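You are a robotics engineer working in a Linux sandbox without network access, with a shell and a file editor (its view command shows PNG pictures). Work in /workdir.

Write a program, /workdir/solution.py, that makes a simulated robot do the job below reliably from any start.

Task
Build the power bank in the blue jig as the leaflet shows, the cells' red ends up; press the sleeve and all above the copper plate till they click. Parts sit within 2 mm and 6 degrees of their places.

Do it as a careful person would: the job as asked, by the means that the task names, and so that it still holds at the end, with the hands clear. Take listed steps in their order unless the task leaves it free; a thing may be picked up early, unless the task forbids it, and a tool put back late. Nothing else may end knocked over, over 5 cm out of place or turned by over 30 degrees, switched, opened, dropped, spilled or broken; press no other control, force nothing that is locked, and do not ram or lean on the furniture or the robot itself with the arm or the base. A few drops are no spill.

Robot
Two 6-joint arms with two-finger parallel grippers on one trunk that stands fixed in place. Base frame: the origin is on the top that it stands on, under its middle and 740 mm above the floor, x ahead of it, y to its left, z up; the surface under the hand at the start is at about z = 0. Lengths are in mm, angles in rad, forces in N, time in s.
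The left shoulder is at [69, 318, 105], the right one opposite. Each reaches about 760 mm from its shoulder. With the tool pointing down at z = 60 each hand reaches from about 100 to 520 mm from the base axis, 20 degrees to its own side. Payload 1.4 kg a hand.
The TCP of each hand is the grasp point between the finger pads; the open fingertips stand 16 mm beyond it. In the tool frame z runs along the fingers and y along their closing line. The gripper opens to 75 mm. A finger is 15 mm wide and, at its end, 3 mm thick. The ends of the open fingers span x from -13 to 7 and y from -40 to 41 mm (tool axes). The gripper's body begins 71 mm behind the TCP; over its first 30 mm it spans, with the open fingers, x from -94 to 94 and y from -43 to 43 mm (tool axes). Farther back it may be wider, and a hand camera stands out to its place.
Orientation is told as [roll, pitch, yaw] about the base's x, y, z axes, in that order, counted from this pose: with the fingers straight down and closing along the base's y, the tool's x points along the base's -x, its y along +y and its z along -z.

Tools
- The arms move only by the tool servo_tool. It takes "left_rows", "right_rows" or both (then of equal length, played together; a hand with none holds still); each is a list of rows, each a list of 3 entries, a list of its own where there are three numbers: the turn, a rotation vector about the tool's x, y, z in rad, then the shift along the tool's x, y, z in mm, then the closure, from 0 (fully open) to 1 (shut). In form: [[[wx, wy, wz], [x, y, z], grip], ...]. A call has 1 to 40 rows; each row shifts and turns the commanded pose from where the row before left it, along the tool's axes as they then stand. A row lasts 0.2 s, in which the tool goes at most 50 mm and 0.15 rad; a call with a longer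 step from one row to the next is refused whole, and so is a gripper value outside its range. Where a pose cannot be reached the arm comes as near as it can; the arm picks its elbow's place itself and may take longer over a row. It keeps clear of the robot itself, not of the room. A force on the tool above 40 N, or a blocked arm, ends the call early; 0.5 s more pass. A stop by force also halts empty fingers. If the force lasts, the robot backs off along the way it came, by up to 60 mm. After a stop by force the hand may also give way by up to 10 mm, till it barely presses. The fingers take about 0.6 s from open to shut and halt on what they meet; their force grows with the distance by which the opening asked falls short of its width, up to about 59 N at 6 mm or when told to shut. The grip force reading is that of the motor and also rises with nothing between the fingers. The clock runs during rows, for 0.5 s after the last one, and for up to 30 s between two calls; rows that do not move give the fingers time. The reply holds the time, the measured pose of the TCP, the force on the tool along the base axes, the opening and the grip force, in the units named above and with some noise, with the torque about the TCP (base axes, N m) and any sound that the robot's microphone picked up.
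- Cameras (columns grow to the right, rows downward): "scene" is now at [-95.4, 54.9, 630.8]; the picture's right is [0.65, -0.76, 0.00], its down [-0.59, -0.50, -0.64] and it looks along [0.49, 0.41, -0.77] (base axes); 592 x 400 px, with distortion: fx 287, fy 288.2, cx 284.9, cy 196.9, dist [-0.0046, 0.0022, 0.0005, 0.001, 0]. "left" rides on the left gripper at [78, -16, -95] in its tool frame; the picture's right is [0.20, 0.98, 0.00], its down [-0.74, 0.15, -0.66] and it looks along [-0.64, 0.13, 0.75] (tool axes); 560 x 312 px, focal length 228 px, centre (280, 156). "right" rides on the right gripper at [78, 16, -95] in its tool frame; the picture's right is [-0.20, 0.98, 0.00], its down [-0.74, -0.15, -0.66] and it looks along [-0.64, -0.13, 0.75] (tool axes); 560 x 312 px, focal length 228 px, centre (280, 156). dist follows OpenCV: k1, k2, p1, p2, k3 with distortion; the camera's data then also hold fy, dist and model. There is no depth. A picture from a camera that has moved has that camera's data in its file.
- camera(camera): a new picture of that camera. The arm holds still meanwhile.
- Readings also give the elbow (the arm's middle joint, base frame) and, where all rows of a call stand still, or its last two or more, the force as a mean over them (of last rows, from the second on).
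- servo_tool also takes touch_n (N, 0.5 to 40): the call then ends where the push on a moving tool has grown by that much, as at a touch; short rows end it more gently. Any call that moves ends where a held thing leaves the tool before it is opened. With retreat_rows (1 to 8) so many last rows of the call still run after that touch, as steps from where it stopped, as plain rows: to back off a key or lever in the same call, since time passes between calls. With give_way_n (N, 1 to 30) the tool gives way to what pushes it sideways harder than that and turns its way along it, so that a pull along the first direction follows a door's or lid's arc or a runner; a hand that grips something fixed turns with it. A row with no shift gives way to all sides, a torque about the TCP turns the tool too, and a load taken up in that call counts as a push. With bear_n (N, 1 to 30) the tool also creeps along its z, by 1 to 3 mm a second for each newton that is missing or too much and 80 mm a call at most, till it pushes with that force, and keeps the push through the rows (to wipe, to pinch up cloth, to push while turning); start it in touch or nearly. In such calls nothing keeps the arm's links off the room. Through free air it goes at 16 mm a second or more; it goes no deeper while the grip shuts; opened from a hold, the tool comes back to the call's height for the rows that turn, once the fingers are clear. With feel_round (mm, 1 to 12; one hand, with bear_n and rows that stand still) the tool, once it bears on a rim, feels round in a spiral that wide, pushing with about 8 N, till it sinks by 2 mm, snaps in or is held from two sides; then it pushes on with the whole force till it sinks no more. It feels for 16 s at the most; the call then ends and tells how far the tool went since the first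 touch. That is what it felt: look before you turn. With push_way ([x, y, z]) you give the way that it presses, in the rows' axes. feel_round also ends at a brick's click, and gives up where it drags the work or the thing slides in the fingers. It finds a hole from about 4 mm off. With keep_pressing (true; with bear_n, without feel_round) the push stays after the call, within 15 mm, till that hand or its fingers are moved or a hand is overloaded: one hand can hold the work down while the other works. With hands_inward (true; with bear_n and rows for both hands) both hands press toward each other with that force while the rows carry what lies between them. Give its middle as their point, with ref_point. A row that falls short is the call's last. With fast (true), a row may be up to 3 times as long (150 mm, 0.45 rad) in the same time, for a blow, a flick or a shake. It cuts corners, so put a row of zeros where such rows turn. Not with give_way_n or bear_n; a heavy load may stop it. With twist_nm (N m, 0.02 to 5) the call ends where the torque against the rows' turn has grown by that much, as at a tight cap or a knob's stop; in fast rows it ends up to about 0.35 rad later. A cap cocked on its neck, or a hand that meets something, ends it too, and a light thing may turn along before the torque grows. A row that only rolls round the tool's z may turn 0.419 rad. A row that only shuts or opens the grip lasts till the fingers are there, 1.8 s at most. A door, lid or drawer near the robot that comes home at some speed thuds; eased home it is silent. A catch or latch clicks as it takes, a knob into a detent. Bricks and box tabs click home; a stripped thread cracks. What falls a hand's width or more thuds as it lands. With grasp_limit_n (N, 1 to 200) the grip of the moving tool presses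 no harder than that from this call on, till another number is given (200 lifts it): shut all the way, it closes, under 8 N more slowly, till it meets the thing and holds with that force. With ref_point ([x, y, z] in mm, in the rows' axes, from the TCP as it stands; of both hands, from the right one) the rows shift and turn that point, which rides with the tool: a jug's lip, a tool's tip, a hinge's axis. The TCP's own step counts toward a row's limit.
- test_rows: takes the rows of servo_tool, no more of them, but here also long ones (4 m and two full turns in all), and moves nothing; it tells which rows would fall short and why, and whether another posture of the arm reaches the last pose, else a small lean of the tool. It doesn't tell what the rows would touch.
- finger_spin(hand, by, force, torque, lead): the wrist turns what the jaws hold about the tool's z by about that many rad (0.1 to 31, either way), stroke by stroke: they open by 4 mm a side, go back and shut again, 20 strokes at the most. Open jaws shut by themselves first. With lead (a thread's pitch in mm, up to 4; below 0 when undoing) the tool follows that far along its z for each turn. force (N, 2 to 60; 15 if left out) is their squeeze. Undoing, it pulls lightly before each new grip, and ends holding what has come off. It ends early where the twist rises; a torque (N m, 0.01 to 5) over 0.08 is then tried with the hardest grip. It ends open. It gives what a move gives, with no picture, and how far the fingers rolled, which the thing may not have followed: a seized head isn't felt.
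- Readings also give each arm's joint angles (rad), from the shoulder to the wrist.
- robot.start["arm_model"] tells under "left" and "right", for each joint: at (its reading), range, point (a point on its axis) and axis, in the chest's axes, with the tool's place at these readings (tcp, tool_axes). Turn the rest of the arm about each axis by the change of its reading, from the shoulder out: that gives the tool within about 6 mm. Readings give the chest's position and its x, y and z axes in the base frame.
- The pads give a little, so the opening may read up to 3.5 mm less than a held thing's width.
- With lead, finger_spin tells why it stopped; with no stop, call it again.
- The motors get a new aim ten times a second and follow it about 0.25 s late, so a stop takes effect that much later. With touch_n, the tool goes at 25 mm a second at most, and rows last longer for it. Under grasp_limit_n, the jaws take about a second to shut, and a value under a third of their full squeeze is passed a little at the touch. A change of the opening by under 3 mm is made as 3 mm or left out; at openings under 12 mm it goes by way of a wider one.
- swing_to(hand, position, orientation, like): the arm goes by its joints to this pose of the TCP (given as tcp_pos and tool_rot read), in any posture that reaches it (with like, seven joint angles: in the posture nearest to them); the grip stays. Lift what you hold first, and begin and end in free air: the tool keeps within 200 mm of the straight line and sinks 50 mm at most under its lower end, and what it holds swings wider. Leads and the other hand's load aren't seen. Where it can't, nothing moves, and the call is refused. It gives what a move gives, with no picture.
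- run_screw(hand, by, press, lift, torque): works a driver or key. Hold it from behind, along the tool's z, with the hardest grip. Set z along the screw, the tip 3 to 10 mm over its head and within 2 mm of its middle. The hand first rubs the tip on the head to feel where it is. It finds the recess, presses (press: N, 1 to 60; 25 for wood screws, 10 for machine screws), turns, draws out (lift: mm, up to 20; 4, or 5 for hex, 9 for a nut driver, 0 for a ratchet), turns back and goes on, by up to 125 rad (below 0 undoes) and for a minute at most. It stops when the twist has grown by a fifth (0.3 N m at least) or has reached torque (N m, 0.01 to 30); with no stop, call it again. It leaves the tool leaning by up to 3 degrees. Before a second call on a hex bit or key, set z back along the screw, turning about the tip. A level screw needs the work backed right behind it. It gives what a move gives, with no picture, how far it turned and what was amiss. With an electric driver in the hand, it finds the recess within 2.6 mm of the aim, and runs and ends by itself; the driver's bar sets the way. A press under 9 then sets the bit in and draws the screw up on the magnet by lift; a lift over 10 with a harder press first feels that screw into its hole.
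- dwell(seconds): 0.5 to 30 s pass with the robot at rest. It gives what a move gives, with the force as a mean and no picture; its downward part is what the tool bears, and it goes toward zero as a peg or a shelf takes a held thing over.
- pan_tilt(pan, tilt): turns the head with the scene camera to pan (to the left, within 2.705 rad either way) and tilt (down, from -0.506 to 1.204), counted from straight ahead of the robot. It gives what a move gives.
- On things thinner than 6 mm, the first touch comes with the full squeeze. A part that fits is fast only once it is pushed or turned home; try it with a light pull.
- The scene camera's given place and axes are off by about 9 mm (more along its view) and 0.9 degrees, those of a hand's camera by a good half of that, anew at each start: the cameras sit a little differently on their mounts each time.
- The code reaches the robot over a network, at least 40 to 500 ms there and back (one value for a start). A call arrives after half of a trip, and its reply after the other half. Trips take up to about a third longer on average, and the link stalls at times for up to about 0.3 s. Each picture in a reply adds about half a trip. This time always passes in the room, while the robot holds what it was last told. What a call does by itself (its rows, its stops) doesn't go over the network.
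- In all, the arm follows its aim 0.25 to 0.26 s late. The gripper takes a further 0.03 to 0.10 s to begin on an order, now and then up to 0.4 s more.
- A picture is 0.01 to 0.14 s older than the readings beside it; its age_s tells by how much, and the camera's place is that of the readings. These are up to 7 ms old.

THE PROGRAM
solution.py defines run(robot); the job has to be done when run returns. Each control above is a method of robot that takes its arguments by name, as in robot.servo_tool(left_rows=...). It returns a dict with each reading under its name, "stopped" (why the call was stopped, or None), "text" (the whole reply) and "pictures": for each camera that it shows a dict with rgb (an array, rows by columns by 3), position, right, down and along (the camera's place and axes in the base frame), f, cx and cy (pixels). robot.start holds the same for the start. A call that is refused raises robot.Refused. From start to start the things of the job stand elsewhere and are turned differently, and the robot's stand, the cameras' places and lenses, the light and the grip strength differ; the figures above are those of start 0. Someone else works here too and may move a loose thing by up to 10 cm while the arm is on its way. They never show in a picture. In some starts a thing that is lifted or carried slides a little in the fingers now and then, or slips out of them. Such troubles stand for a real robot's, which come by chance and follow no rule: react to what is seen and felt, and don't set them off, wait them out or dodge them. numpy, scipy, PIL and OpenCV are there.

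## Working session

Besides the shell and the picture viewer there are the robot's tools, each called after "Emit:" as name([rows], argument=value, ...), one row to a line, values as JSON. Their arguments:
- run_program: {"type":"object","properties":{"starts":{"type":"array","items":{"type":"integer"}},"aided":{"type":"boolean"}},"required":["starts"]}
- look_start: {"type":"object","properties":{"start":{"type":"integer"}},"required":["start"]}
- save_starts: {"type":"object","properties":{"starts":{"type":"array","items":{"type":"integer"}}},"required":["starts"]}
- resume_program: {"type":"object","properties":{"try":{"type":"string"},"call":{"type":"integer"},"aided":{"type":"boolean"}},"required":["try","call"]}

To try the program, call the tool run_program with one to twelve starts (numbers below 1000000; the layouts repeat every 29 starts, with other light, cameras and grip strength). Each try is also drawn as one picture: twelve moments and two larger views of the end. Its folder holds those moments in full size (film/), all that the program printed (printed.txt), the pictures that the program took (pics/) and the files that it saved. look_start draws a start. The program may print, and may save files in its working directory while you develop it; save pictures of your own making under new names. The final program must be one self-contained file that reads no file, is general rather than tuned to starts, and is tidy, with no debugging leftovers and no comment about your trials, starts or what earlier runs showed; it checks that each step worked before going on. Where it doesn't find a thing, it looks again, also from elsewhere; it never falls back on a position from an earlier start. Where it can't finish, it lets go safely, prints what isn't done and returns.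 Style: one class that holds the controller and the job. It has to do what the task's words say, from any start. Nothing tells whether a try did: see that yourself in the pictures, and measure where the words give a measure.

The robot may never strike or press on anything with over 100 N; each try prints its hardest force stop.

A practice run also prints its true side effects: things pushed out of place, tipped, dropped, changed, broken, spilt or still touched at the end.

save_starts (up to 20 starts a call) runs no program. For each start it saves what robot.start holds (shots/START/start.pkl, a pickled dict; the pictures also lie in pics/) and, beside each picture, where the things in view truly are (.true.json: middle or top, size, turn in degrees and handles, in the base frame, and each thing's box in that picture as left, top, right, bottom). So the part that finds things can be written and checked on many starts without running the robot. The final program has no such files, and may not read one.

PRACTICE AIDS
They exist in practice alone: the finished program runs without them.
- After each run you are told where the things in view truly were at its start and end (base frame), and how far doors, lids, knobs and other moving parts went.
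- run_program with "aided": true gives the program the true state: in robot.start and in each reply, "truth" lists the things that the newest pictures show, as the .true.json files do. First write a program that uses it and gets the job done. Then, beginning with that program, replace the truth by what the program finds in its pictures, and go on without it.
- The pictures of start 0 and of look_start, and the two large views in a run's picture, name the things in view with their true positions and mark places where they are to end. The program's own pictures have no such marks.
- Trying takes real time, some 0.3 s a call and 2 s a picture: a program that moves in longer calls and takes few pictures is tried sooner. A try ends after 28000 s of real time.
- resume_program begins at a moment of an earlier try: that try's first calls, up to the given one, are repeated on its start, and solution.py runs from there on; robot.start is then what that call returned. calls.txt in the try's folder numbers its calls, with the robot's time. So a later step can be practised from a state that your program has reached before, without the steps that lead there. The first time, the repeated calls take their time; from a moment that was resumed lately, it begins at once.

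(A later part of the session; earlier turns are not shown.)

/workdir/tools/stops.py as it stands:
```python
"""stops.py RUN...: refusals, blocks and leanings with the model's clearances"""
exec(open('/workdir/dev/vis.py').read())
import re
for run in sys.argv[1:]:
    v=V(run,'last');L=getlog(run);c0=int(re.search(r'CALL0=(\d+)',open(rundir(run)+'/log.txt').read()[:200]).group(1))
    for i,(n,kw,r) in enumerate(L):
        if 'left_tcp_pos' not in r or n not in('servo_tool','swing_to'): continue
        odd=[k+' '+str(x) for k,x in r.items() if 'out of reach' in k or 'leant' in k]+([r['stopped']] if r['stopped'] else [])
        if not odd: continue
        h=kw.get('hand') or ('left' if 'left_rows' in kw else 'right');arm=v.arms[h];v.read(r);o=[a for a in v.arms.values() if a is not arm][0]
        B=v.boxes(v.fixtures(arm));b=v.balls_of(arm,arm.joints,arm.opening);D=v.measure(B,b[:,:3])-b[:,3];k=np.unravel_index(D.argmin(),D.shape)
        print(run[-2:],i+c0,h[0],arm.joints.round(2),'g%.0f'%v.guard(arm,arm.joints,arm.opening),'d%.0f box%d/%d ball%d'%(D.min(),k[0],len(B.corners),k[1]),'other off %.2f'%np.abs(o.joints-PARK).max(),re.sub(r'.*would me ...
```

Emit:
run_program(starts=[120,135,142,122,148,123,124,125,128,130], aided=true)

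```text
start 120: the program ran to its end; ended at 1821 s after 835 calls; force stops 0; side effects: none; picture: runs/030_start120/film.png
truly, at the start (base frame, mm): bottom cap middle [366.0, 184.0, 5.0], turned -91.0 degrees; spring plate middle [284.0, 25.0, 18.0], turned -90.0 degrees; cell frame middle [423.0, 524.0, 38.0], turned -81.0 degrees; round cell middle [287.0, 575.0, 33.0], turned 54.0 degrees; round cell middle [208.0, 187.0, 33.0], turned 108.0 degrees; round cell middle [490.0, 296.0, 33.0], turned 80.0 degrees; round cell middle [183.0, 296.0, 33.0], turned -56.0 degrees; round cell middle [131.0, 446.0, 33.0], turned -75.0 degrees; round cell middle [111.0, 147.0, 33.0], turned -24.0 degrees; round cell middle [4.0, 146.0, 9.0], turned 132.0 degrees; copper contact plate middle [362.0, 25.0, 21.0], turned -90.0 degrees; outer sleeve middle [450.0, 390.0, 33.0], turned 66.0 degrees; charging board middle [440.0, 25.0, 21.0], turned -90.0 degrees; charge indicator middle [316.0, 275.0, 6.0], turned 163.0 degrees; torch module middle [494.0, 145.0, 6.0], turned 167.0 degrees; button cap middle [151.0, -36.0, 5.0], turned 178.0 degrees
truly, at the end (base frame, mm): bottom cap middle [260.0, 210.0, 17.0], turned 90.0 degrees; outer sleeve middle [260.0, 210.0, 52.0], turned -90.0 degrees; charge indicator middle [260.0, 235.0, 100.0], turned 149.0 degrees; torch module middle [268.0, 205.0, 100.0], turned -140.0 degrees; button cap middle [250.0, 199.0, 101.0], turned 129.0 degrees; top cap middle [260.0, 210.0, 94.0], turned -90.0 degrees; port cover middle [260.0, 180.0, 107.0], turned -89.0 degrees; cell holder middle [260.0, 395.0, 10.0], turned -90.0 degrees
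The power bank is built.

start 135: the program ran to its end; ended at 1445 s after 674 calls; force stops 0; side effects: none; picture: runs/030_start135/film.png
truly, at the start (base frame, mm): bottom cap middle [357.0, 129.0, 5.0], turned 113.0 degrees; spring plate middle [269.0, -41.0, 18.0], turned -90.0 degrees; cell frame middle [452.0, 223.0, 38.0], turned -81.0 degrees; round cell middle [76.0, 91.0, 33.0], turned 98.0 degrees; round cell middle [194.0, 32.0, 33.0], turned -21.0 degrees; round cell middle [210.0, 464.0, 33.0], turned 8.0 degrees; round cell middle [205.0, 124.0, 33.0], turned 86.0 degrees; round cell middle [468.0, 302.0, 33.0], turned 148.0 degrees; round cell middle [122.0, 12.0, 33.0], turned 49.0 degrees; round cell middle [67.0, 454.0, 9.0], turned -4.0 degrees; round cell middle [380.0, 282.0, 33.0], turned 27.0 degrees; copper contact plate middle [347.0, -41.0, 21.0], turned -90.0 degrees; outer sleeve middle [438.0, 430.0, 33.0], turned 115.0 degrees; charging board middle [425.0, -40.0, 21.0], turned -90.0 degrees; charge indicator middle [347.0, 36.0, 6.0], turned 114.0 degrees; torch module middle [396.0, -178.0, 6.0], turned 1.0 degrees
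truly, at the end (base frame, mm): copper contact plate middle [260.0, 110.0, 90.0], turned -90.0 degrees; outer sleeve middle [260.0, 110.0, 52.0], turned 90.0 degrees; charging board middle [260.0, 110.0, 97.0], turned -90.0 degrees; charge indicator middle [260.0, 135.0, 100.0], turned 127.0 degrees; torch module middle [268.0, 105.0, 100.0], turned 158.0 degrees; button cap middle [250.0, 98.0, 101.0], turned -79.0 degrees; top cap middle [260.0, 110.0, 94.0], turned -90.0 degrees; front housing middle [240.0, -305.0, 20.0], turned -90.0 degrees; rubber keymat middle [318.0, -268.0, 18.0], turned -90.0 degrees; display module middle [318.0, -344.0, 18.0], turned -90.0 degrees; housing parts rest middle [320.0, -305.0, 8.0], turned -90.0 degrees; keypad circuit board middle [399.0, -305.0, 17.0], turned -90.0 degrees
The power bank is built.

start 142: the program ran to its end; ended at 1506 s after 804 calls; force stops 0; side effects: none; picture: runs/030_start142/film.png
truly, at the start (base frame, mm): bottom cap middle [345.0, -125.0, 5.0], turned 96.0 degrees; spring plate middle [230.0, -288.0, 18.0], turned -90.0 degrees; cell frame middle [370.0, 126.0, 38.0], turned -13.0 degrees; round cell middle [210.0, -134.0, 33.0], turned 81.0 degrees; round cell middle [123.0, -83.0, 33.0], turned 164.0 degrees; round cell middle [404.0, 255.0, 33.0], turned -177.0 degrees; round cell middle [164.0, 64.0, 33.0], turned 45.0 degrees; round cell middle [125.0, 200.0, 33.0], turned 45.0 degrees; round cell middle [367.0, 208.0, 33.0], turned 129.0 degrees; round cell middle [210.0, -79.0, 33.0], turned 162.0 degrees; round cell middle [104.0, -152.0, 33.0], turned 134.0 degrees; copper contact plate middle [308.0, -287.0, 21.0], turned -90.0 degrees; outer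 sleeve middle [460.0, 75.0, 33.0], turned -90.0 degrees; charging board middle [386.0, -286.0, 21.0], turned -90.0 degrees; charge indicator middle [357.0, -45.0, 6.0], turned 90.0 degrees; button cap middle [166.0, -166.0, 5.0], turned 72.0 degrees
truly, at the end (base frame, mm): bottom cap middle [260.0, -90.0, 17.0], turned 90.0 degrees; cell frame middle [259.0, -90.0, 54.0], turned -90.0 degrees; round cell middle [270.0, -58.0, 52.0], turned 86.0 degrees; round cell middle [271.0, -79.0, 52.0], turned -147.0 degrees; round cell middle [249.0, -122.0, 52.0], turned 106.0 degrees; round cell middle [271.0, -101.0, 52.0], turned 38.0 degrees; round cell middle [271.0, -122.0, 52.0], turned 12.0 degrees; round cell middle [249.0, -101.0, 52.0], turned 90.0 degrees; round cell middle [249.0, -58.0, 52.0], turned 68.0 degrees; round cell middle [249.0, -79.0, 52.0], turned 172.0 degrees; copper contact plate middle [259.0, -90.0, 90.0], turned 90.0 degrees; outer sleeve middle [260.0, -90.0, 52.0], turned -90.0 degrees; charge indicator middle [259.0, -65.0, 101.0], turned 95.0 degrees; button cap middle [249.0, -101.0, 101.0], turned -45.0 degrees; top cap middle [260.0, -90.0, 94.0], turned -89.0 degrees; port cover middle [260.0, -120.0, 107.0], turned -90.0 degrees
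The power bank is built.

start 122: the program ran to its end; ended at 1403 s after 717 calls; force stops 0; side effects: none; picture: runs/030_start122/film.png
truly, at the start (base frame, mm): bottom cap middle [353.0, 195.0, 5.0], turned -77.0 degrees; spring plate middle [184.0, 11.0, 18.0], turned -89.0 degrees; cell frame middle [279.0, 565.0, 38.0], turned -8.0 degrees; round cell middle [198.0, 182.0, 33.0], turned -170.0 degrees; round cell middle [429.0, 444.0, 33.0], turned 137.0 degrees; round cell middle [167.0, 416.0, 33.0], turned 107.0 degrees; round cell middle [101.0, 506.0, 33.0], turned -72.0 degrees; round cell middle [141.0, 181.0, 33.0], turned -84.0 degrees; round cell middle [339.0, 492.0, 33.0], turned -64.0 degrees; round cell middle [331.0, 415.0, 33.0], turned -159.0 degrees; round cell middle [381.0, 463.0, 33.0], turned -54.0 degrees; copper contact plate middle [262.0, 13.0, 21.0], turned -89.0 degrees; outer sleeve middle [415.0, 335.0, 33.0], turned -160.0 degrees; charging board middle [340.0, 14.0, 21.0], turned -89.0 degrees; charge indicator middle [347.0, 198.0, 9.0], turned 19.0 degrees; torch module middle [145.0, 321.0, 6.0], turned -62.0 degrees
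truly, at the end (base frame, mm): bottom cap middle [260.0, 210.0, 17.0], turned -90.0 degrees; outer sleeve middle [260.0, 210.0, 52.0], turned 90.0 degrees; charging board middle [259.0, 211.0, 97.0], turned -91.0 degrees; charge indicator middle [260.0, 236.0, 100.0], turned 6.0 degrees; torch module middle [267.0, 206.0, 100.0], turned -83.0 degrees; button cap middle [249.0, 200.0, 101.0], turned -12.0 degrees; top cap middle [260.0, 210.0, 94.0], turned -90.0 degrees; port cover middle [260.0, 180.0, 107.0], turned -91.0 degrees
The power bank is built.

start 148: the program ran to its end; ended at 2190 s after 1138 calls; force stops 0; side effects: pw top is still touched; picture: runs/030_start148/film.png
truly, at the start (base frame, mm): bottom cap middle [304.0, -60.0, 5.0], turned -90.0 degrees; spring plate middle [191.0, -189.0, 18.0], turned -88.0 degrees; cell frame middle [-9.0, 150.0, 38.0], turned 40.0 degrees; round cell middle [97.0, -4.0, 33.0], turned -177.0 degrees; round cell middle [314.0, 45.0, 33.0], turned -66.0 degrees; round cell middle [106.0, 68.0, 33.0], turned -163.0 degrees; round cell middle [126.0, 154.0, 33.0], turned 96.0 degrees; round cell middle [376.0, 43.0, 33.0], turned -68.0 degrees; round cell middle [144.0, -51.0, 33.0], turned -164.0 degrees; round cell middle [325.0, 253.0, 33.0], turned -21.0 degrees; round cell middle [349.0, 326.0, 33.0], turned 39.0 degrees; copper contact plate middle [269.0, -187.0, 21.0], turned -88.0 degrees; outer sleeve middle [338.0, 142.0, 33.0], turned 134.0 degrees; charging board middle [347.0, -185.0, 21.0], turned -88.0 degrees; charge indicator middle [75.0, -132.0, 6.0], turned -60.0 degrees; torch module middle [298.0, -346.0, 6.0], turned 93.0 degrees
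truly, at the end (base frame, mm): bottom cap middle [210.0, -40.0, 17.0], turned -90.0 degrees; cell frame middle [211.0, -41.0, 54.0], turned 90.0 degrees; round cell middle [200.0, -8.0, 52.0], turned -95.0 degrees; round cell middle [200.0, -30.0, 52.0], turned -51.0 degrees; round cell middle [222.0, -8.0, 52.0], turned -164.0 degrees; copper contact plate middle [211.0, -41.0, 90.0], turned -89.0 degrees; outer sleeve middle [210.0, -40.0, 52.0], turned 90.0 degrees; charging board middle [211.0, -41.0, 97.0], turned -90.0 degrees; charge indicator middle [211.0, -16.0, 100.0], turned -68.0 degrees; torch module middle [219.0, -46.0, 100.0], turned -175.0 degrees; button cap middle [201.0, -52.0, 101.0], turned 47.0 degrees; top cap middle [210.0, -41.0, 97.0], turned 90.0 degrees; cell holder middle [210.0, 145.0, 10.0], turned -90.0 degrees; circuit parts rest middle [270.0, -222.0, 8.0], turned -88.0 degrees; power bank leaflet middle [566.0, -62.0, 133.0], turned -91.0 degrees; rubber keymat middle [268.0, -418.0, 18.0], turned -90.0 degrees
}, **options)
  File "solution.py", line 2412, in f
    if time.time() - T0 > globals().get('WALL', 4400): raise RuntimeError('wall time')
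                                                       ^^^^^^^^^^^^^^^^^^^^^^^^^^^^^^^
RuntimeError: wall time

start 123: the program ran to its end; ended at 1308 s after 751 calls; force stops 0; side effects: none; picture: runs/030_start123/film.png
truly, at the start (base frame, mm): bottom cap middle [310.0, -100.0, 5.0], turned -75.0 degrees; spring plate middle [190.0, -240.0, 18.0], turned -90.0 degrees; cell frame middle [392.0, 207.0, 38.0], turned -24.0 degrees; round cell middle [118.0, 64.0, 33.0], turned 69.0 degrees; round cell middle [109.0, 175.0, 33.0], turned 174.0 degrees; round cell middle [48.0, 158.0, 33.0], turned -50.0 degrees; round cell middle [125.0, 17.0, 33.0], turned -79.0 degrees; round cell middle [309.0, 129.0, 33.0], turned 132.0 degrees; round cell middle [247.0, 243.0, 33.0], turned -26.0 degrees; round cell middle [299.0, 1.0, 33.0], turned -126.0 degrees; round cell middle [82.0, -150.0, 33.0], turned -158.0 degrees; copper contact plate middle [268.0, -240.0, 21.0], turned -90.0 degrees; outer sleeve middle [410.0, 75.0, 33.0], turned -90.0 degrees; charging board middle [346.0, -240.0, 21.0], turned -90.0 degrees; charge indicator middle [128.0, -98.0, 6.0], turned 33.0 degrees; torch module middle [72.0, -49.0, 6.0], turned 98.0 degrees
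truly, at the end (base frame, mm): bottom cap middle [210.0, -90.0, 17.0], turned -90.0 degrees; cell frame middle [210.0, -90.0, 54.0], turned -90.0 degrees; copper contact plate middle [210.0, -90.0, 90.0], turned -90.0 degrees; outer sleeve middle [210.0, -90.0, 52.0], turned -90.0 degrees; charging board middle [210.0, -90.0, 97.0], turned -90.0 degrees; charge indicator middle [210.0, -65.0, 100.0], turned -3.0 degrees; torch module middle [218.0, -95.0, 100.0], turned -134.0 degrees; button cap middle [200.0, -101.0, 101.0], turned -36.0 degrees; top cap middle [210.0, -90.0, 94.0], turned -90.0 degrees; circuit parts rest middle [268.0, -275.0, 8.0], turned -90.0 degrees
The power bank is built.

start 124: the program ran to its end; ended at 1457 s after 725 calls; force stops 0; side effects: none; picture: runs/030_start124/film.png
truly, at the start (base frame, mm): bottom cap middle [352.0, -11.0, 5.0], turned -106.0 degrees; spring plate middle [296.0, -156.0, 18.0], turned -101.0 degrees; cell frame middle [66.0, 94.0, 38.0], turned 172.0 degrees; round cell middle [401.0, 276.0, 33.0], turned 170.0 degrees; round cell middle [268.0, 92.0, 33.0], turned 122.0 degrees; round cell middle [343.0, 362.0, 33.0], turned -7.0 degrees; round cell middle [379.0, 90.0, 33.0], turned 69.0 degrees; round cell middle [187.0, 195.0, 33.0], turned -112.0 degrees; round cell middle [228.0, 344.0, 33.0], turned -74.0 degrees; round cell middle [191.0, -34.0, 33.0], turned -23.0 degrees; round cell middle [337.0, 98.0, 33.0], turned -149.0 degrees; copper contact plate middle [372.0, -171.0, 21.0], turned -101.0 degrees; outer sleeve middle [465.0, 219.0, 33.0], turned -86.0 degrees; charging board middle [449.0, -185.0, 21.0], turned -101.0 degrees; charge indicator middle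 [92.0, -49.0, 6.0], turned -144.0 degrees; torch module middle [206.0, -87.0, 6.0], turned 103.0 degrees
truly, at the end (base frame, mm): copper contact plate middle [260.0, 9.0, 90.0], turned -91.0 degrees; outer sleeve middle [260.0, 10.0, 52.0], turned -90.0 degrees; charging board middle [260.0, 9.0, 97.0], turned -91.0 degrees; charge indicator middle [260.0, 34.0, 100.0], turned -107.0 degrees; torch module middle [268.0, 4.0, 100.0], turned 151.0 degrees; button cap middle [250.0, -1.0, 101.0], turned 30.0 degrees; top cap middle [260.0, 10.0, 94.0], turned -90.0 degrees; rubber keymat middle [318.0, -368.0, 18.0], turned -90.0 degrees; front housing middle [240.0, -405.0, 20.0], turned -90.0 degrees
The power bank is built.

start 125: the program ran to its end; ended at 1266 s after 659 calls; force stops 0; side effects: none; picture: runs/030_start125/film.png
truly, at the start (base frame, mm): bottom cap middle [378.0, -57.0, 5.0], turned -105.0 degrees; spring plate middle [251.0, -231.0, 18.0], turned -78.0 degrees; cell frame middle [39.0, 154.0, 38.0], turned 0.0 degrees; round cell middle [149.0, 91.0, 33.0], turned -132.0 degrees; round cell middle [47.0, 86.0, 33.0], turned 32.0 degrees; round cell middle [359.0, 90.0, 33.0], turned -179.0 degrees; round cell middle [103.0, 38.0, 33.0], turned -15.0 degrees; round cell middle [163.0, 32.0, 33.0], turned 166.0 degrees; round cell middle [209.0, -97.0, 33.0], turned 155.0 degrees; round cell middle [391.0, 219.0, 33.0], turned -82.0 degrees; round cell middle [329.0, 211.0, 33.0], turned 62.0 degrees; copper contact plate middle [328.0, -215.0, 21.0], turned -78.0 degrees; outer sleeve middle [442.0, 117.0, 33.0], turned -64.0 degrees; charging board middle [404.0, -199.0, 21.0], turned -78.0 degrees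; charge indicator middle [120.0, -92.0, 6.0], turned 36.0 degrees; torch module middle [488.0, -171.0, 6.0], turned 71.0 degrees
truly, at the end (base frame, mm): bottom cap middle [260.0, -40.0, 17.0], turned -90.0 degrees; cell frame middle [260.0, -40.0, 54.0], turned 90.0 degrees; round cell middle [249.0, -30.0, 52.0], turned -165.0 degrees; round cell middle [249.0, -51.0, 52.0], turned 36.0 degrees; round cell middle [249.0, -8.0, 52.0], turned -145.0 degrees; round cell middle [249.0, -73.0, 52.0], turned -144.0 degrees; copper contact plate middle [260.0, -40.0, 90.0], turned -91.0 degrees; outer sleeve middle [260.0, -40.0, 52.0], turned -90.0 degrees; charging board middle [260.0, -40.0, 97.0], turned -91.0 degrees; button cap middle [250.0, -51.0, 101.0], turned 84.0 degrees; top cap middle [260.0, -40.0, 94.0], turned -91.0 degrees; port cover middle [260.0, -71.0, 107.0], turned -90.0 degrees
The power bank is built.

start 128: the program ran to its end; ended at 3694 s after 1293 calls; force stops 0; side effects: none; picture: runs/030_start128/film.png
truly, at the start (base frame, mm): bottom cap middle [370.0, -8.0, 5.0], turned -85.0 degrees; spring plate middle [268.0, -155.0, 18.0], turned -84.0 degrees; cell frame middle [370.0, 147.0, 38.0], turned -94.0 degrees; round cell middle [475.0, 315.0, 33.0], turned -52.0 degrees; round cell middle [135.0, 251.0, 33.0], turned 62.0 degrees; round cell middle [348.0, 233.0, 33.0], turned 34.0 degrees; round cell middle [152.0, -36.0, 33.0], turned 91.0 degrees; round cell middle [296.0, 336.0, 33.0], turned -11.0 degrees; round cell middle [127.0, 107.0, 33.0], turned -63.0 degrees; round cell middle [152.0, -76.0, 33.0], turned -70.0 degrees; round cell middle [84.0, 60.0, 33.0], turned -87.0 degrees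; copper contact plate middle [345.0, -147.0, 21.0], turned -84.0 degrees; outer sleeve middle [459.0, 140.0, 33.0], turned -103.0 degrees; charging board middle [423.0, -138.0, 21.0], turned -84.0 degrees; charge indicator middle [373.0, 22.0, 9.0], turned -148.0 degrees; torch module middle [134.0, -228.0, 6.0], turned 84.0 degrees
truly, at the end (base frame, mm): bottom cap middle [260.0, 10.0, 17.0], turned -90.0 degrees; button cap middle [314.0, -259.0, 13.0], turned 91.0 degrees; circuit parts rest middle [349.0, -182.0, 8.0], turned -84.0 degrees; rubber keymat middle [318.0, -368.0, 18.0], turned -90.0 degrees; housing parts rest middle [320.0, -405.0, 8.0], turned -90.0 degrees
}, **options)
  File "solution.py", line 2412, in f
    if time.time() - T0 > globals().get('WALL', 4400): raise RuntimeError('wall time')
                                                       ^^^^^^^^^^^^^^^^^^^^^^^^^^^^^^^
RuntimeError: wall time

start 130: the program ran to its end; ended at 2432 s after 1119 calls; force stops 0; side effects: pw top is still touched; picture: runs/030_start130/film.png
truly, at the start (base frame, mm): bottom cap middle [343.0, 215.0, 5.0], turned -82.0 degrees; spring plate middle [240.0, 60.0, 18.0], turned -90.0 degrees; cell frame middle [368.0, 420.0, 38.0], turned -89.0 degrees; round cell middle [349.0, 346.0, 33.0], turned -58.0 degrees; round cell middle [464.0, 498.0, 33.0], turned -44.0 degrees; round cell middle [154.0, 217.0, 33.0], turned -169.0 degrees; round cell middle [459.0, 45.0, 33.0], turned 3.0 degrees; round cell middle [171.0, 465.0, 33.0], turned 101.0 degrees; round cell middle [356.0, 524.0, 33.0], turned 152.0 degrees; round cell middle [20.0, 434.0, 33.0], turned -165.0 degrees; round cell middle [59.0, 95.0,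 33.0], turned -48.0 degrees; copper contact plate middle [318.0, 60.0, 21.0], turned -90.0 degrees; outer sleeve middle [441.0, 368.0, 33.0], turned -90.0 degrees; charging board middle [396.0, 60.0, 21.0], turned -90.0 degrees; charge indicator middle [168.0, -9.0, 6.0], turned -37.0 degrees; torch module middle [187.0, 157.0, 6.0], turned -16.0 degrees
truly, at the end (base frame, mm): bottom cap middle [260.0, 210.0, 17.0], turned -90.0 degrees; copper contact plate middle [259.0, 210.0, 89.0], turned -90.0 degrees; outer sleeve middle [260.0, 210.0, 51.0], turned 90.0 degrees; charging board middle [259.0, 210.0, 97.0], turned -89.0 degrees; charge indicator middle [259.0, 235.0, 100.0], turned 11.0 degrees; torch module middle [267.0, 205.0, 100.0], turned 53.0 degrees; button cap middle [249.0, 199.0, 100.0], turned -163.0 degrees; top cap middle [260.0, 210.0, 97.0], turned 92.0 degrees; circuit parts rest middle [318.0, 25.0, 8.0], turned -90.0 degrees; power bank leaflet middle [608.0, 226.0, 133.0], turned -88.0 degrees; rubber keymat middle [318.0, -168.0, 18.0], turned -90.0 degrees; front housing middle [240.0, -205.0, 20.0], turned -90.0 degrees; housing parts rest middle [320.0, -205.0, 8.0], turned -90.0 degrees; display module middle [318.0, -244.0, 18.0], turned -90.0 degrees; keypad circuit board middle [398.0, -205.0, 17.0], turned -90.0 degrees
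}, **options)
  File "solution.py", line 2412, in f
    if time.time() - T0 > globals().get('WALL', 4400): raise RuntimeError('wall time')
                                                       ^^^^^^^^^^^^^^^^^^^^^^^^^^^^^^^
RuntimeError: wall time
```

```bash
cd /workdir && python tools/sum.py 030 | sed -e 's/cell@[0-9]*: P[lr] r* *c0\.[0-9]* | //g' | cut -c1-1500
```

```text
030_start120 surveyed@58: ex13 | bottom cap@80: Pc r c0.62 | spring plate@201: Pp rrrrr AGAIN rrrrr AGAIN rrrrr AGAIN rrrrr AGAIN rrrrr AGAIN rrrrr AGAIN Pp rrrrr c0.57 | cell frame@226: Pf r c0.71 | cell@309: Pl BLOCKED MISSED Pl r c0.63 | cell@427: SHIFT(cell) SHIFT(cell) Pl r c0.62 | sleeve@457: Pl rrrrrppp snap p c0.49 | copper plate@479: Pp r c0.69 | board@509: Pl rrrrrpp snap p c0.66 | button@660: SHIFT(butt) Pl rrpppp AGAIN rpppp AGAIN rpppp AGAIN SHIFT(butt) SHIFT(butt) Pl rrrrrp snap p c0.79 | torch@693: Pl rrrrrpp snap p c0.73 | indicator@726: Pl rrrrrpp snap p c0.38 | top cap@753: Pc rrrrrpp snap p c0.79 | port cover@834: Pc rrrrr AGAIN rrrrr AGAIN rrrrr AGAIN rr c0.9 ppppppppppp snap p c0.92 | end@835:  | cpu 134 wall 2708 rss 297 
030_start122 surveyed@90: ex29 | bottom cap@133: SHIFT(indi) Pc r c0.56 | spring plate@183: Pp rrrrr AGAIN rrrrr AGAIN rrrrr c0.44 | cell frame@205: Pf c0.66 | cell@316: Pl NOWAY Pl r c0.63 | sleeve@401: Pl rrrrrpp snap p c0.43 | copper plate@422: Pp c0.68 | board@450: Pl rrrrrpp snap p c0.6 | button@502: SHIFT(butt) Pl rrrrrp snap p c0.73 | torch@531: Pl rrrrrp snap p c0.68 | indicator@562: Pl rrrrrp snap p c0.44 | top cap@589: Pc rrrrrpp snap p c0.74 | port cover@716: Pc rrrrr AGAIN rrrrr AGAIN rrrrr AGAIN rrrrr AGAIN rrrrr AGAIN rrrrr AGAIN Pc r c0.87 p snap p c0.92 | end@717:  | cpu 154 wall 2323 rss 362 
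030_start123 surveyed@51: ex10 | bottom cap@73: Pc r c0.65 | spring plate@122: Pp rrrrr AGAIN rrrrr AGAIN rrrr c0.63 | cell frame@146: Pf rr c0.6 | cell@328: Pl NOWAY Pl NOWAY Pl rr c0.34 | sleeve@377: Pl rrrrrpppppppp AGAIN rrrrrppp snap p c0.38 | copper plate@399: Pp r c0.71 | board@427: Pr rrrrrpp snap p c0.7 | button@631: SHIFT(butt) Pr rpppp AGAIN rrrrrpppp AGAIN rrrrrpppp AGAIN SHIFT(butt) BLOCKED MISSED SHIFT(butt) BLOCKED MISSED SHIFT(butt) BLOCKED MISSED SHIFT(butt) MISSED SHIFT(butt) SHIFT(butt) Pr p snap p c0.77 | torch@658: Pl p snap p c0.67 | indicator@690: Pr rrrrrp snap p c0.47 | top cap@718: Pc rrrrpp snap p c0.76 | port cover@750: Pc r c0.96 p snap p c0.97 | end@751:  | cpu 147 wall 2042 rss 252 
030_start124 surveyed@77: ex22 | bottom cap@145: SHIFT(butt) MISSED ex2 SHIFT(butt) Pc rr c0.56 | spring plate@174: Pp rrrrr c0.67 | cell frame@198: Pf r c0.78 | sleeve@381: Pl rrrrrppp snap p c0.42 | copper plate@402: Pp r c0.68 | board@428: Pr rrrrrp snap p c0.6 | button@570: Pr rrrrrpppp AGAIN pppp AGAIN pppp AGAIN SHIFT(butt) SHIFT(butt) MISSED SHIFT(butt) SLID Pr rrrrrp snap p c0.72 | torch@615: Pr rrrrrpppp AGAIN rrrrrp snap p c0.76 | indicator@649: Pl rrrrrp snap p c0.45 | top cap@693: Pc rrrrrpppppppp AGAIN rrrrrp snap p c0.78 | port cover@724: Pc c0.91 p snap p c0.91 | end@725:  | cpu 160 wall 2268 rss 351 
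030_start125 surveyed@76: ex21 | bottom cap@99: Pc r c0.52 | spring plate@120: Pp c0.49 | cell frame@144: Pf c0.73 | sleeve@331: Pl rrrrrpp snap p c0.33 c0.52 | copper plate@352: Pp c0.68 | board@380: Pr rrrrrpp snap p c0.64 | button@538: SHIFT(butt) Pr rpppp AGAIN rrrrrpppp AGAIN rrrrrpppp AGAIN SHIFT(butt) SHIFT(butt) Pl rrrrr snap p c0.77 | torch@566: Pr rp snap p c0.74 | indicator@597: Pr rrrrrp snap p c0.48 | top cap@627: Pc rrrrrpp snap p c0.77 | port cover@658: Pc c0.95 p snap p c0.96 | end@659:  | cpu 125 wall 2002 rss 356 
030_start128 surveyed@123: ex40 | bottom cap@173: SHIFT(indi) Pc MISSED ex1 Pc r c0.5 | spring plate@200: Pp rrrrr c0.57 | cell frame@223: Pf c0.73 | cell@353: Pl NOWAY Pl NOWAY Pl r c0.59 | end@1293: SHIFT(cell-none) ex2 SHIFT(cell-none) ex42 SHIFT(cell-none) ex2 SHIFT(cell-none) ex29 SHIFT(cell) GONE MISSED ex42 SHIFT(cell-none) ex2 SHIFT(cell-none) ex43 SHIFT(cell-none) ex2 SHIFT(cell-none) ex42 SHIFT(cell-none) ex2 SHIFT(cell-none) ex40 SHIFT(cell-none) ex31 SHIFT(cell-none) SHIFT(cell-none) ex1 SHIFT(cell-none) ex20 SHIFT(cell-none) ex42 SHIFT(cell-none) ex4 SHIFT(cell-none) Traceback Traceback ex36 | cpu 934 wall 4406 rss 437 
030_start130 surveyed@104: ex35 | bottom cap@131: Pc rrrrr c0.53 | spring plate@156: Pp rrrr c0.52 | cell frame@178: Pf c0.69 | sleeve@355: Pl rrrrrppp snap p c0.45 | copper plate@375: Pp r c0.68 | board@405: Pl rrrrrpp snap p c0.64 | button@579: SHIFT(butt) GONE MISSED ex2 SHIFT(butt) Pl rrrrrpppp AGAIN rrrrpppp AGAIN rpppp AGAIN SHIFT(butt) SHIFT(butt) Pl rrrrr snap p c0.79 | torch@610: Pl rrrrrp snap p c0.7 | indicator@642: Pl rrrrrpp snap p c0.41 | end@1119: Pc rrrrrpppppppp AGAIN rrrrrpppppppp AGAIN rrrrrpppppppp AGAIN rrrrrpppppppp AGAIN rrrrrpppppppp AGAIN rrrrrpppppppp AGAIN Pc rrrrrpppppppp AGAIN rrrrrpppppppp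 AGAIN rrrrrpppppppp AGAIN rrrrrpppppppp AGAIN rrrrrpppppppp AGAIN rrrrrpppppppp AGAIN Pc rrrrrpppppppp AGAIN rrrrrpppppppp AGAIN rrrrrpppppppp AGAIN rrrrrpppppppp AGAIN rrrrrpppppppp AGAIN rrrrrpppppppp AGAIN Pc rrrrrpppppppp AGAIN rrrrrpppppppp AGAIN rrrrrpppppppp AGAIN rrrrrpppppppp AGAIN rrrrrp ABANDON Traceback Traceback | cpu 162 wall 4404 rss 365 
030_start135 surveyed@57: ex13 | bottom cap@79: Pc r c0.64 | spring plate@168: Pp rrrrr AGAIN rrrrr AGAIN rrrrr AGAIN rrrrr AGAIN rrrrr AGAIN rrrrr c0.4 | cell frame@191: Pf r c0.8 | cell@306: Pl r AGAIN c0.75 | cell@364: SHIFT(cell) Pl r c0.71 | sleeve@392: Pl rrrrrppp snap p c0.47 | copper plate@413: Pp c0.71 | board@460: Pl MISSED Pr rrrrrppppppp STOP#446 p AGAIN rrp snap p c0.64 | button@517: SHIFT(butt) STOP#481 Pl rrrrrp snap p c0.85 | torch@575: SHIFT(torc) STOP#538 Pl rrrrrp snap p c0.8 | indicator@606: Pl rrrrrp snap p c0.44 | top cap@633: Pc rrrrrpp snap p c0.79 | port cover@673: Pc rrrrr c0.94 pp snap p c0.97 | end@674:  | cpu 121 wall 2137 rss 320 
030_start142 surveyed@80: ex23 | bottom cap@108: Pc rrrr c0.6 | spring plate@148: SHIFT(cell) Pp rrrrr c0.57 | cell frame@172: Pf r c0.57 | sleeve@358: Pl rrrrrppp snap p c0.31 | copper plate@378: Pp r c0.67 | board@405: Pr rrrrrpp snap p c0.67 | button@541: SHIFT(butt) RIVAL MISSED Pr RIVAL MISSED SHIFT(butt) RIVAL MISSED Pr RIVAL MISSED SHIFT(butt) MISSED ex2 SHIFT(butt) GONE MISSED ex2 SHIFT(butt) GONE MISSED ex1 SHIFT(butt) SHIFT(butt) Pr rrrrrp snap p c0.75 | torch@612: Pr NOWAY Pr NOWAY Pr BLOCKED MISSED Pr rrrrrp snap p c0.93 | indicator@648: Pr rrrrrppp snap p c0.42 | top cap@674: Pc rrrrrp snap p c0.75 | port cover@803: Pc rrrrr AGAIN rrrrr AGAIN rrrrr AGAIN rrrrr AGAIN rrrrr AGAIN rrrrr AGAIN Pc rrrrr c0.97 p snap p c0.96 | end@804:  | cpu 192 wall 2531 rss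 335 
030_start148 surveyed@65: ex16 | bottom cap@87: Pc r c0.58 | spring plate@109: Pp r c0.61 | cell frame@138: Pf STOP#111 NOWAY MISSED Pf r c0.74 | cell@218: Pr NOWAY Pr NOWAY Pr NOWAY Pl c0.62 | cell@341: ex1 Pr r c0.52 | sleeve@369: Pl rrrrrpp snap p c0.37 | copper plate@389: Pp r c0.67 | board@416: Pr rrrrrpp snap p c0.67 | button@490: SHIFT(butt) SHIFT(butt) Pr rp snap p c0.78 | torch@517: Pr rp snap p c0.8 | indicator@548: Pr rrrrrp snap p c0.46 | end@1138: SHIFT(top) Pc rrrrrpppppppp AGAIN rrrrrpppppppp AGAIN rrrrrpppppppp AGAIN rrrrrpppppppp AGAIN rrrrrpppppppp AGAIN rrrrrpppppppp AGAIN Pc rrrrrpppppppp AGAIN rrrrrpppppppp AGAIN rrrrrpppppppp AGAIN rrrrrpppppppp AGAIN rrrrrpppppppp AGAIN rrrrrpppppppp AGAIN Pc rrrrrpppppppp AGAIN rrrrrpppppppp AGAIN rrrrrpppppppp AGAIN rrrrrpppppppp AGAIN rrrrrpppppppp AGAIN rrrrrpppppppp AGAIN Pc rrrrrpppppppp AGAIN rrrrrpppppppp AGAIN rrrrrpppppppp AGAIN rrrrrpppppppp AGAIN rrrrrpppppppp AGAIN rrrrrpppppppp AGAIN Pc rrrrrpppppppp AGAIN rrrrrpppppppp AGAIN rrrr ABANDON Traceback Traceback | cpu 163 wall 4403 rss 319 
```

```bash
cd /workdir && sed -n 72,95p src/05_shapes.py | cut -c1-170; python tools/stops.py 030_start135 030_start148 | cut -c1-260; for r in 130 148; do grep -n "top cap" runs/030_start$r/log.txt | head -24 | cut -c1-150; echo; done
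```

```text
    "sleeve": [block("grey", 100, 56, 0, 62.0, corner=3.9), block("grey", 94.4, 50.4, 62.0, 65.0),
               block("grey", 90.5, 46.5, 0, 65.0, kind="hole")],
    "copper plate": [block("copper", 88.7, 44.7, 0, 1.3, corner=1), block("black", 24.0, 19.9, 1.3, 7.0)]
    + [disc("copper", 5.5, 0, 1.3, x, y, "hole") for x, y in mirrored(21.6, 0)]
    + [disc("steel", 6.9, 1.3, 1.3, x, y, "mark") for x, y in mirrored(32.4, 10.8)]
    + [block("black", 5.4, 20.0, 1.3, 7.0, x, y) for x, y in mirrored(37.8, 0)]
    + [block("black", 2.3, 20.0, 1.3, 9.0, x, y) for x, y in mirrored(42.0, 0)]
    + [block("black", 8.0, 2.3, 1.3, 9.0, x, y) for x, y in mirrored(32.1, 21.5)],
    "board": [block("print", 80, 40, 0, 1.6, corner=2)]
    + [block("steel", size + wall, size + wall, 1.6, 4.0, x, y, kind=kind)
       for size, x, y in ((21.3, -25.1, 0), (14.3, 5.1, 8.1), (11.3, 11.1, -10.0))
       for wall, kind in ((1.7, "solid"), (0, "hole"))]
    + [block("steel", 5.3, 12.8, 1.6, 10.0, 30.7, y) for y in (-8.0, 8.0)]
    + [block("black", 4.0, 11.5, 10.0, 10.0, 30.7, y, kind="mark") for y in (-8.0, 8.0)],
    "top cap": [block("orange", 100, 56, 0, 25.0, corner=3.8),
                disc("orange", 22.0, 23, 25.0, -25.1, 0, "hole"),
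                disc("orange", 14.9, 23, 25.0, 5.1, 8.2, "hole"),
                disc("orange", 11.9, 23, 25.0, 11.1, -9.9, "hole"),
                block("orange", 8.1, 31.2, 23, 25.0, 30.8, 0, kind="hole")],
    "port cover": [block("black", 13.0, 35.0, 5.5, 8.0, corner=3.0), block("black", 7.4, 30.4, 0, 5.5)],
    "indicator": [disc("gloss", 20.0, 0, 12.0), disc("cyan", 15.6, 12.0, 12.0, kind="mark"),
                  disc("glass", 11.2, 12.0, 12.0, kind="mark")],
    "torch": [disc("steel", 13.0, 0, 12.0), disc("yellow", 7.0, 12.0, 12.0, kind="mark")],
    "button": [disc("red", 9.7, 0, 13.6)],
35 446 r [ 1.2   0.58  1.1   0.98  1.52 -0.36] g127 d127 box15/18 ball7 other off 0.02  the arm was blocked 
35 481 r [ 1.41  0.14  2.24 -0.22  1.48 -0.09] g29 d56 box1/18 ball23 other off 0.02  the arm was blocked 
35 538 r [ 1.42  0.18  2.12 -0.06  1.5  -0.08] g32 d60 box1/18 ball23 other off 0.03  the arm was blocked 
48 111 r [1.77 0.69 0.77 1.43 1.94 1.06] g8 d20 box10/18 ball169 other off 0.01  the other arm; short by 11.0 mm and 0.035 rad) 
16:  guess top cap [(0.22, array([333., 215.,  -1.]), 1.0), (0.22, array([333., 215.,  -1.]), 1.0)]
44:  guess top cap [(0.24, array([333., 213.,  -1.]), 1.0), (0.24, array([333., 213.,  -1.]), 1.0)]
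71:  guess top cap [(0.54, array([445., 232.,  -1.]), 1.0), (0.54, array([445., 232.,  -1.]), 1.0)]
72:  NEW top cap 21 0.36 [445.51 231.33  12.23] 1.0 []
73:  guess top cap [(0.27, array([335., 235.,   0.]), 1.0), (0.23, array([335., 234.,  -0.]), 1.0)]
94:  guess top cap [(0.17, array([331., 198.,  -1.]), 1.0), (0.16, array([330., 210.,  -1.]), 1.0)]
128:  guess top cap [(0.21, array([328., 209.,  -1.]), 1.0), (0.2, array([327., 215.,  -0.]), 1.0)]
158:  guess top cap [(0.14, array([340., 188.,  -1.]), 1.0), (0.13, array([340., 188.,  -1.]), 1.0)]
174:  guess top cap [(0.2, array([340., 196.,  -2.]), 1.0), (0.19, array([340., 196.,  -2.]), 1.0)]
199:explore left 204.88 781.06 ['cell frame', 'cell', 'sleeve', 'copper plate', 'board', 'top cap', 'port cover'] [('cell', 0.36), ('cell', 0.03), ('t
200:  sight top cap 21 0.67 0.96 0.63 1.0 [-0.12 -0.97 -1.01 -1.42]
240:  sight top cap 21 0.69 0.94 0.63 0.61 [ 0.07 -0.93  0.93 -1.38]
247:  guess top cap [(0.21, array([336., 235.,  -2.]), 1.0), (0.16, array([339., 244.,   1.]), 1.0)]
275:  guess top cap [(0.22, array([349., 182.,  -1.]), 1.0), (0.22, array([349., 183.,  -1.]), 1.0)]
343:  guess top cap [(0.29, array([327., 211.,  -0.]), 1.0), (0.25, array([326., 211.,   1.]), 1.0)]
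357:  sight top cap 21 0.66 0.97 0.63 1.0 [ 0.01 -0.74  1.81  0.16]
360:  guess top cap [(0.22, array([348., 186.,  -0.]), 1.0), (0.2, array([356., 183.,   2.]), 1.0)]
378:  sight top cap 21 0.53 0.95 0.49 0.78 [-0.17 -0.54 -0.59 -0.56]
404:  sight top cap 21 0.58 0.9 0.5 0.78 [ 0.16  0.47 -0.02 -0.49]
409:  guess top cap []
415:  sight top cap 21 0.6 0.96 0.56 0.85 [-0.21 -0.07 -0.93 -0.15]
419:  guess top cap [(0.12, array([346., 214.,  -0.]), 1.0), (0.11, array([344., 213.,  -0.]), 1.0)]
437:  sight top cap 21 0.63 0.92 0.56 1.0 [ 0.01  0.22 -0.37 -0.41]
442:  guess top cap [(0.25, array([346., 204.,   0.]), 1.0), (0.17, array([346., 204.,   0.]), 1.0)]

15:  guess top cap [(0.27, array([285., -62.,  -1.]), 1.0), (0.26, array([284., -62.,  -1.]), 1.0)]
48:  guess top cap [(0.13, array([306., -49.,   0.]), 1.0)]
80:  guess top cap [(0.01, array([ 280., -197.,    0.]), 1.0), (0.01, array([ 282., -178.,   -0.]), 1.0)]
81:  guess top cap [(0.24, array([305., -62.,   0.]), 1.0), (0.19, array([305., -73.,  -0.]), 1.0)]
130:  guess top cap [(0.33, array([305., -76.,  -0.]), 1.0), (0.31, array([305., -76.,  -0.]), 1.0)]
131:  guess top cap [(0.21, array([421., -26.,  -1.]), 1.0)]
164:  guess top cap [(0.25, array([306., -50.,  -0.]), 1.0), (0.22, array([305., -62.,  -1.]), 1.0)]
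190:  guess top cap [(0.26, array([305., -60.,  -0.]), 1.0), (0.21, array([305., -60.,  -0.]), 1.0)]
219:  guess top cap [(0.2, array([305., -62.,  -0.]), 1.0)]
241:  guess top cap [(0.2, array([307., -51.,   1.]), 1.0), (0.18, array([307., -59.,   0.]), 1.0)]
272:explore right 296.89 665.62 ['cell frame', 'cell', 'sleeve', 'board', 'button', 'torch', 'top cap', 'port cover'] [('port cover', 0.03), ('cell', 
283:  guess top cap [(0.17, array([302., -62.,  -0.]), 1.0), (0.16, array([302., -47.,   0.]), 1.0)]
284:  guess top cap [(0.16, array([418., -22.,  -1.]), 1.0), (0.15, array([393., -21.,  -0.]), 1.0)]
305:explore right 205.73 608.18 ['cell frame', 'cell', 'sleeve', 'board', 'button', 'torch', 'top cap', 'port cover'] [('port cover', 0.03), ('cell', 
321:explore right 147.46 570.43 ['cell frame', 'cell', 'board', 'button', 'torch', 'top cap', 'port cover'] [('board', 0.31), ('torch', 0.14), ('cell'
327:  guess top cap [(0.69, array([414., -47.,  -1.]), 1.0), (0.69, array([414., -47.,  -1.]), 1.0)]
328:  NEW top cap 73 0.41 [417.41 -43.77  12.27] 1.0 []
329:  NEW top cap 74 0.41 [417.45 -43.67  12.27] 1.0 [('top cap', 73)]
330:  NEW top cap 75 0.37 [417.46 -43.67  12.19] 1.0 [('top cap', 74)]
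342:explore right 122.3 521.32 ['cell frame', 'cell', 'button', 'torch', 'top cap'] [('cell', 0.07), ('top cap', 0.37), ('torch', 0.22)]
353:explore right 109.05 473.31 ['cell frame', 'cell', 'button', 'top cap'] [('cell', 0.07), ('top cap', 0.37)]
357:  sight top cap 75 0.65 0.94 0.59 1.0 [-0.   -1.94  1.02 -1.76]
359:  guess top cap [(0.41, array([301., -53.,   0.]), 1.0), (0.33, array([301., -53.,   0.]), 1.0)]
439:  sight top cap 75 0.74 0.99 0.73 0.53 [-0.11 -0.57 -2.02 -2.34]
```

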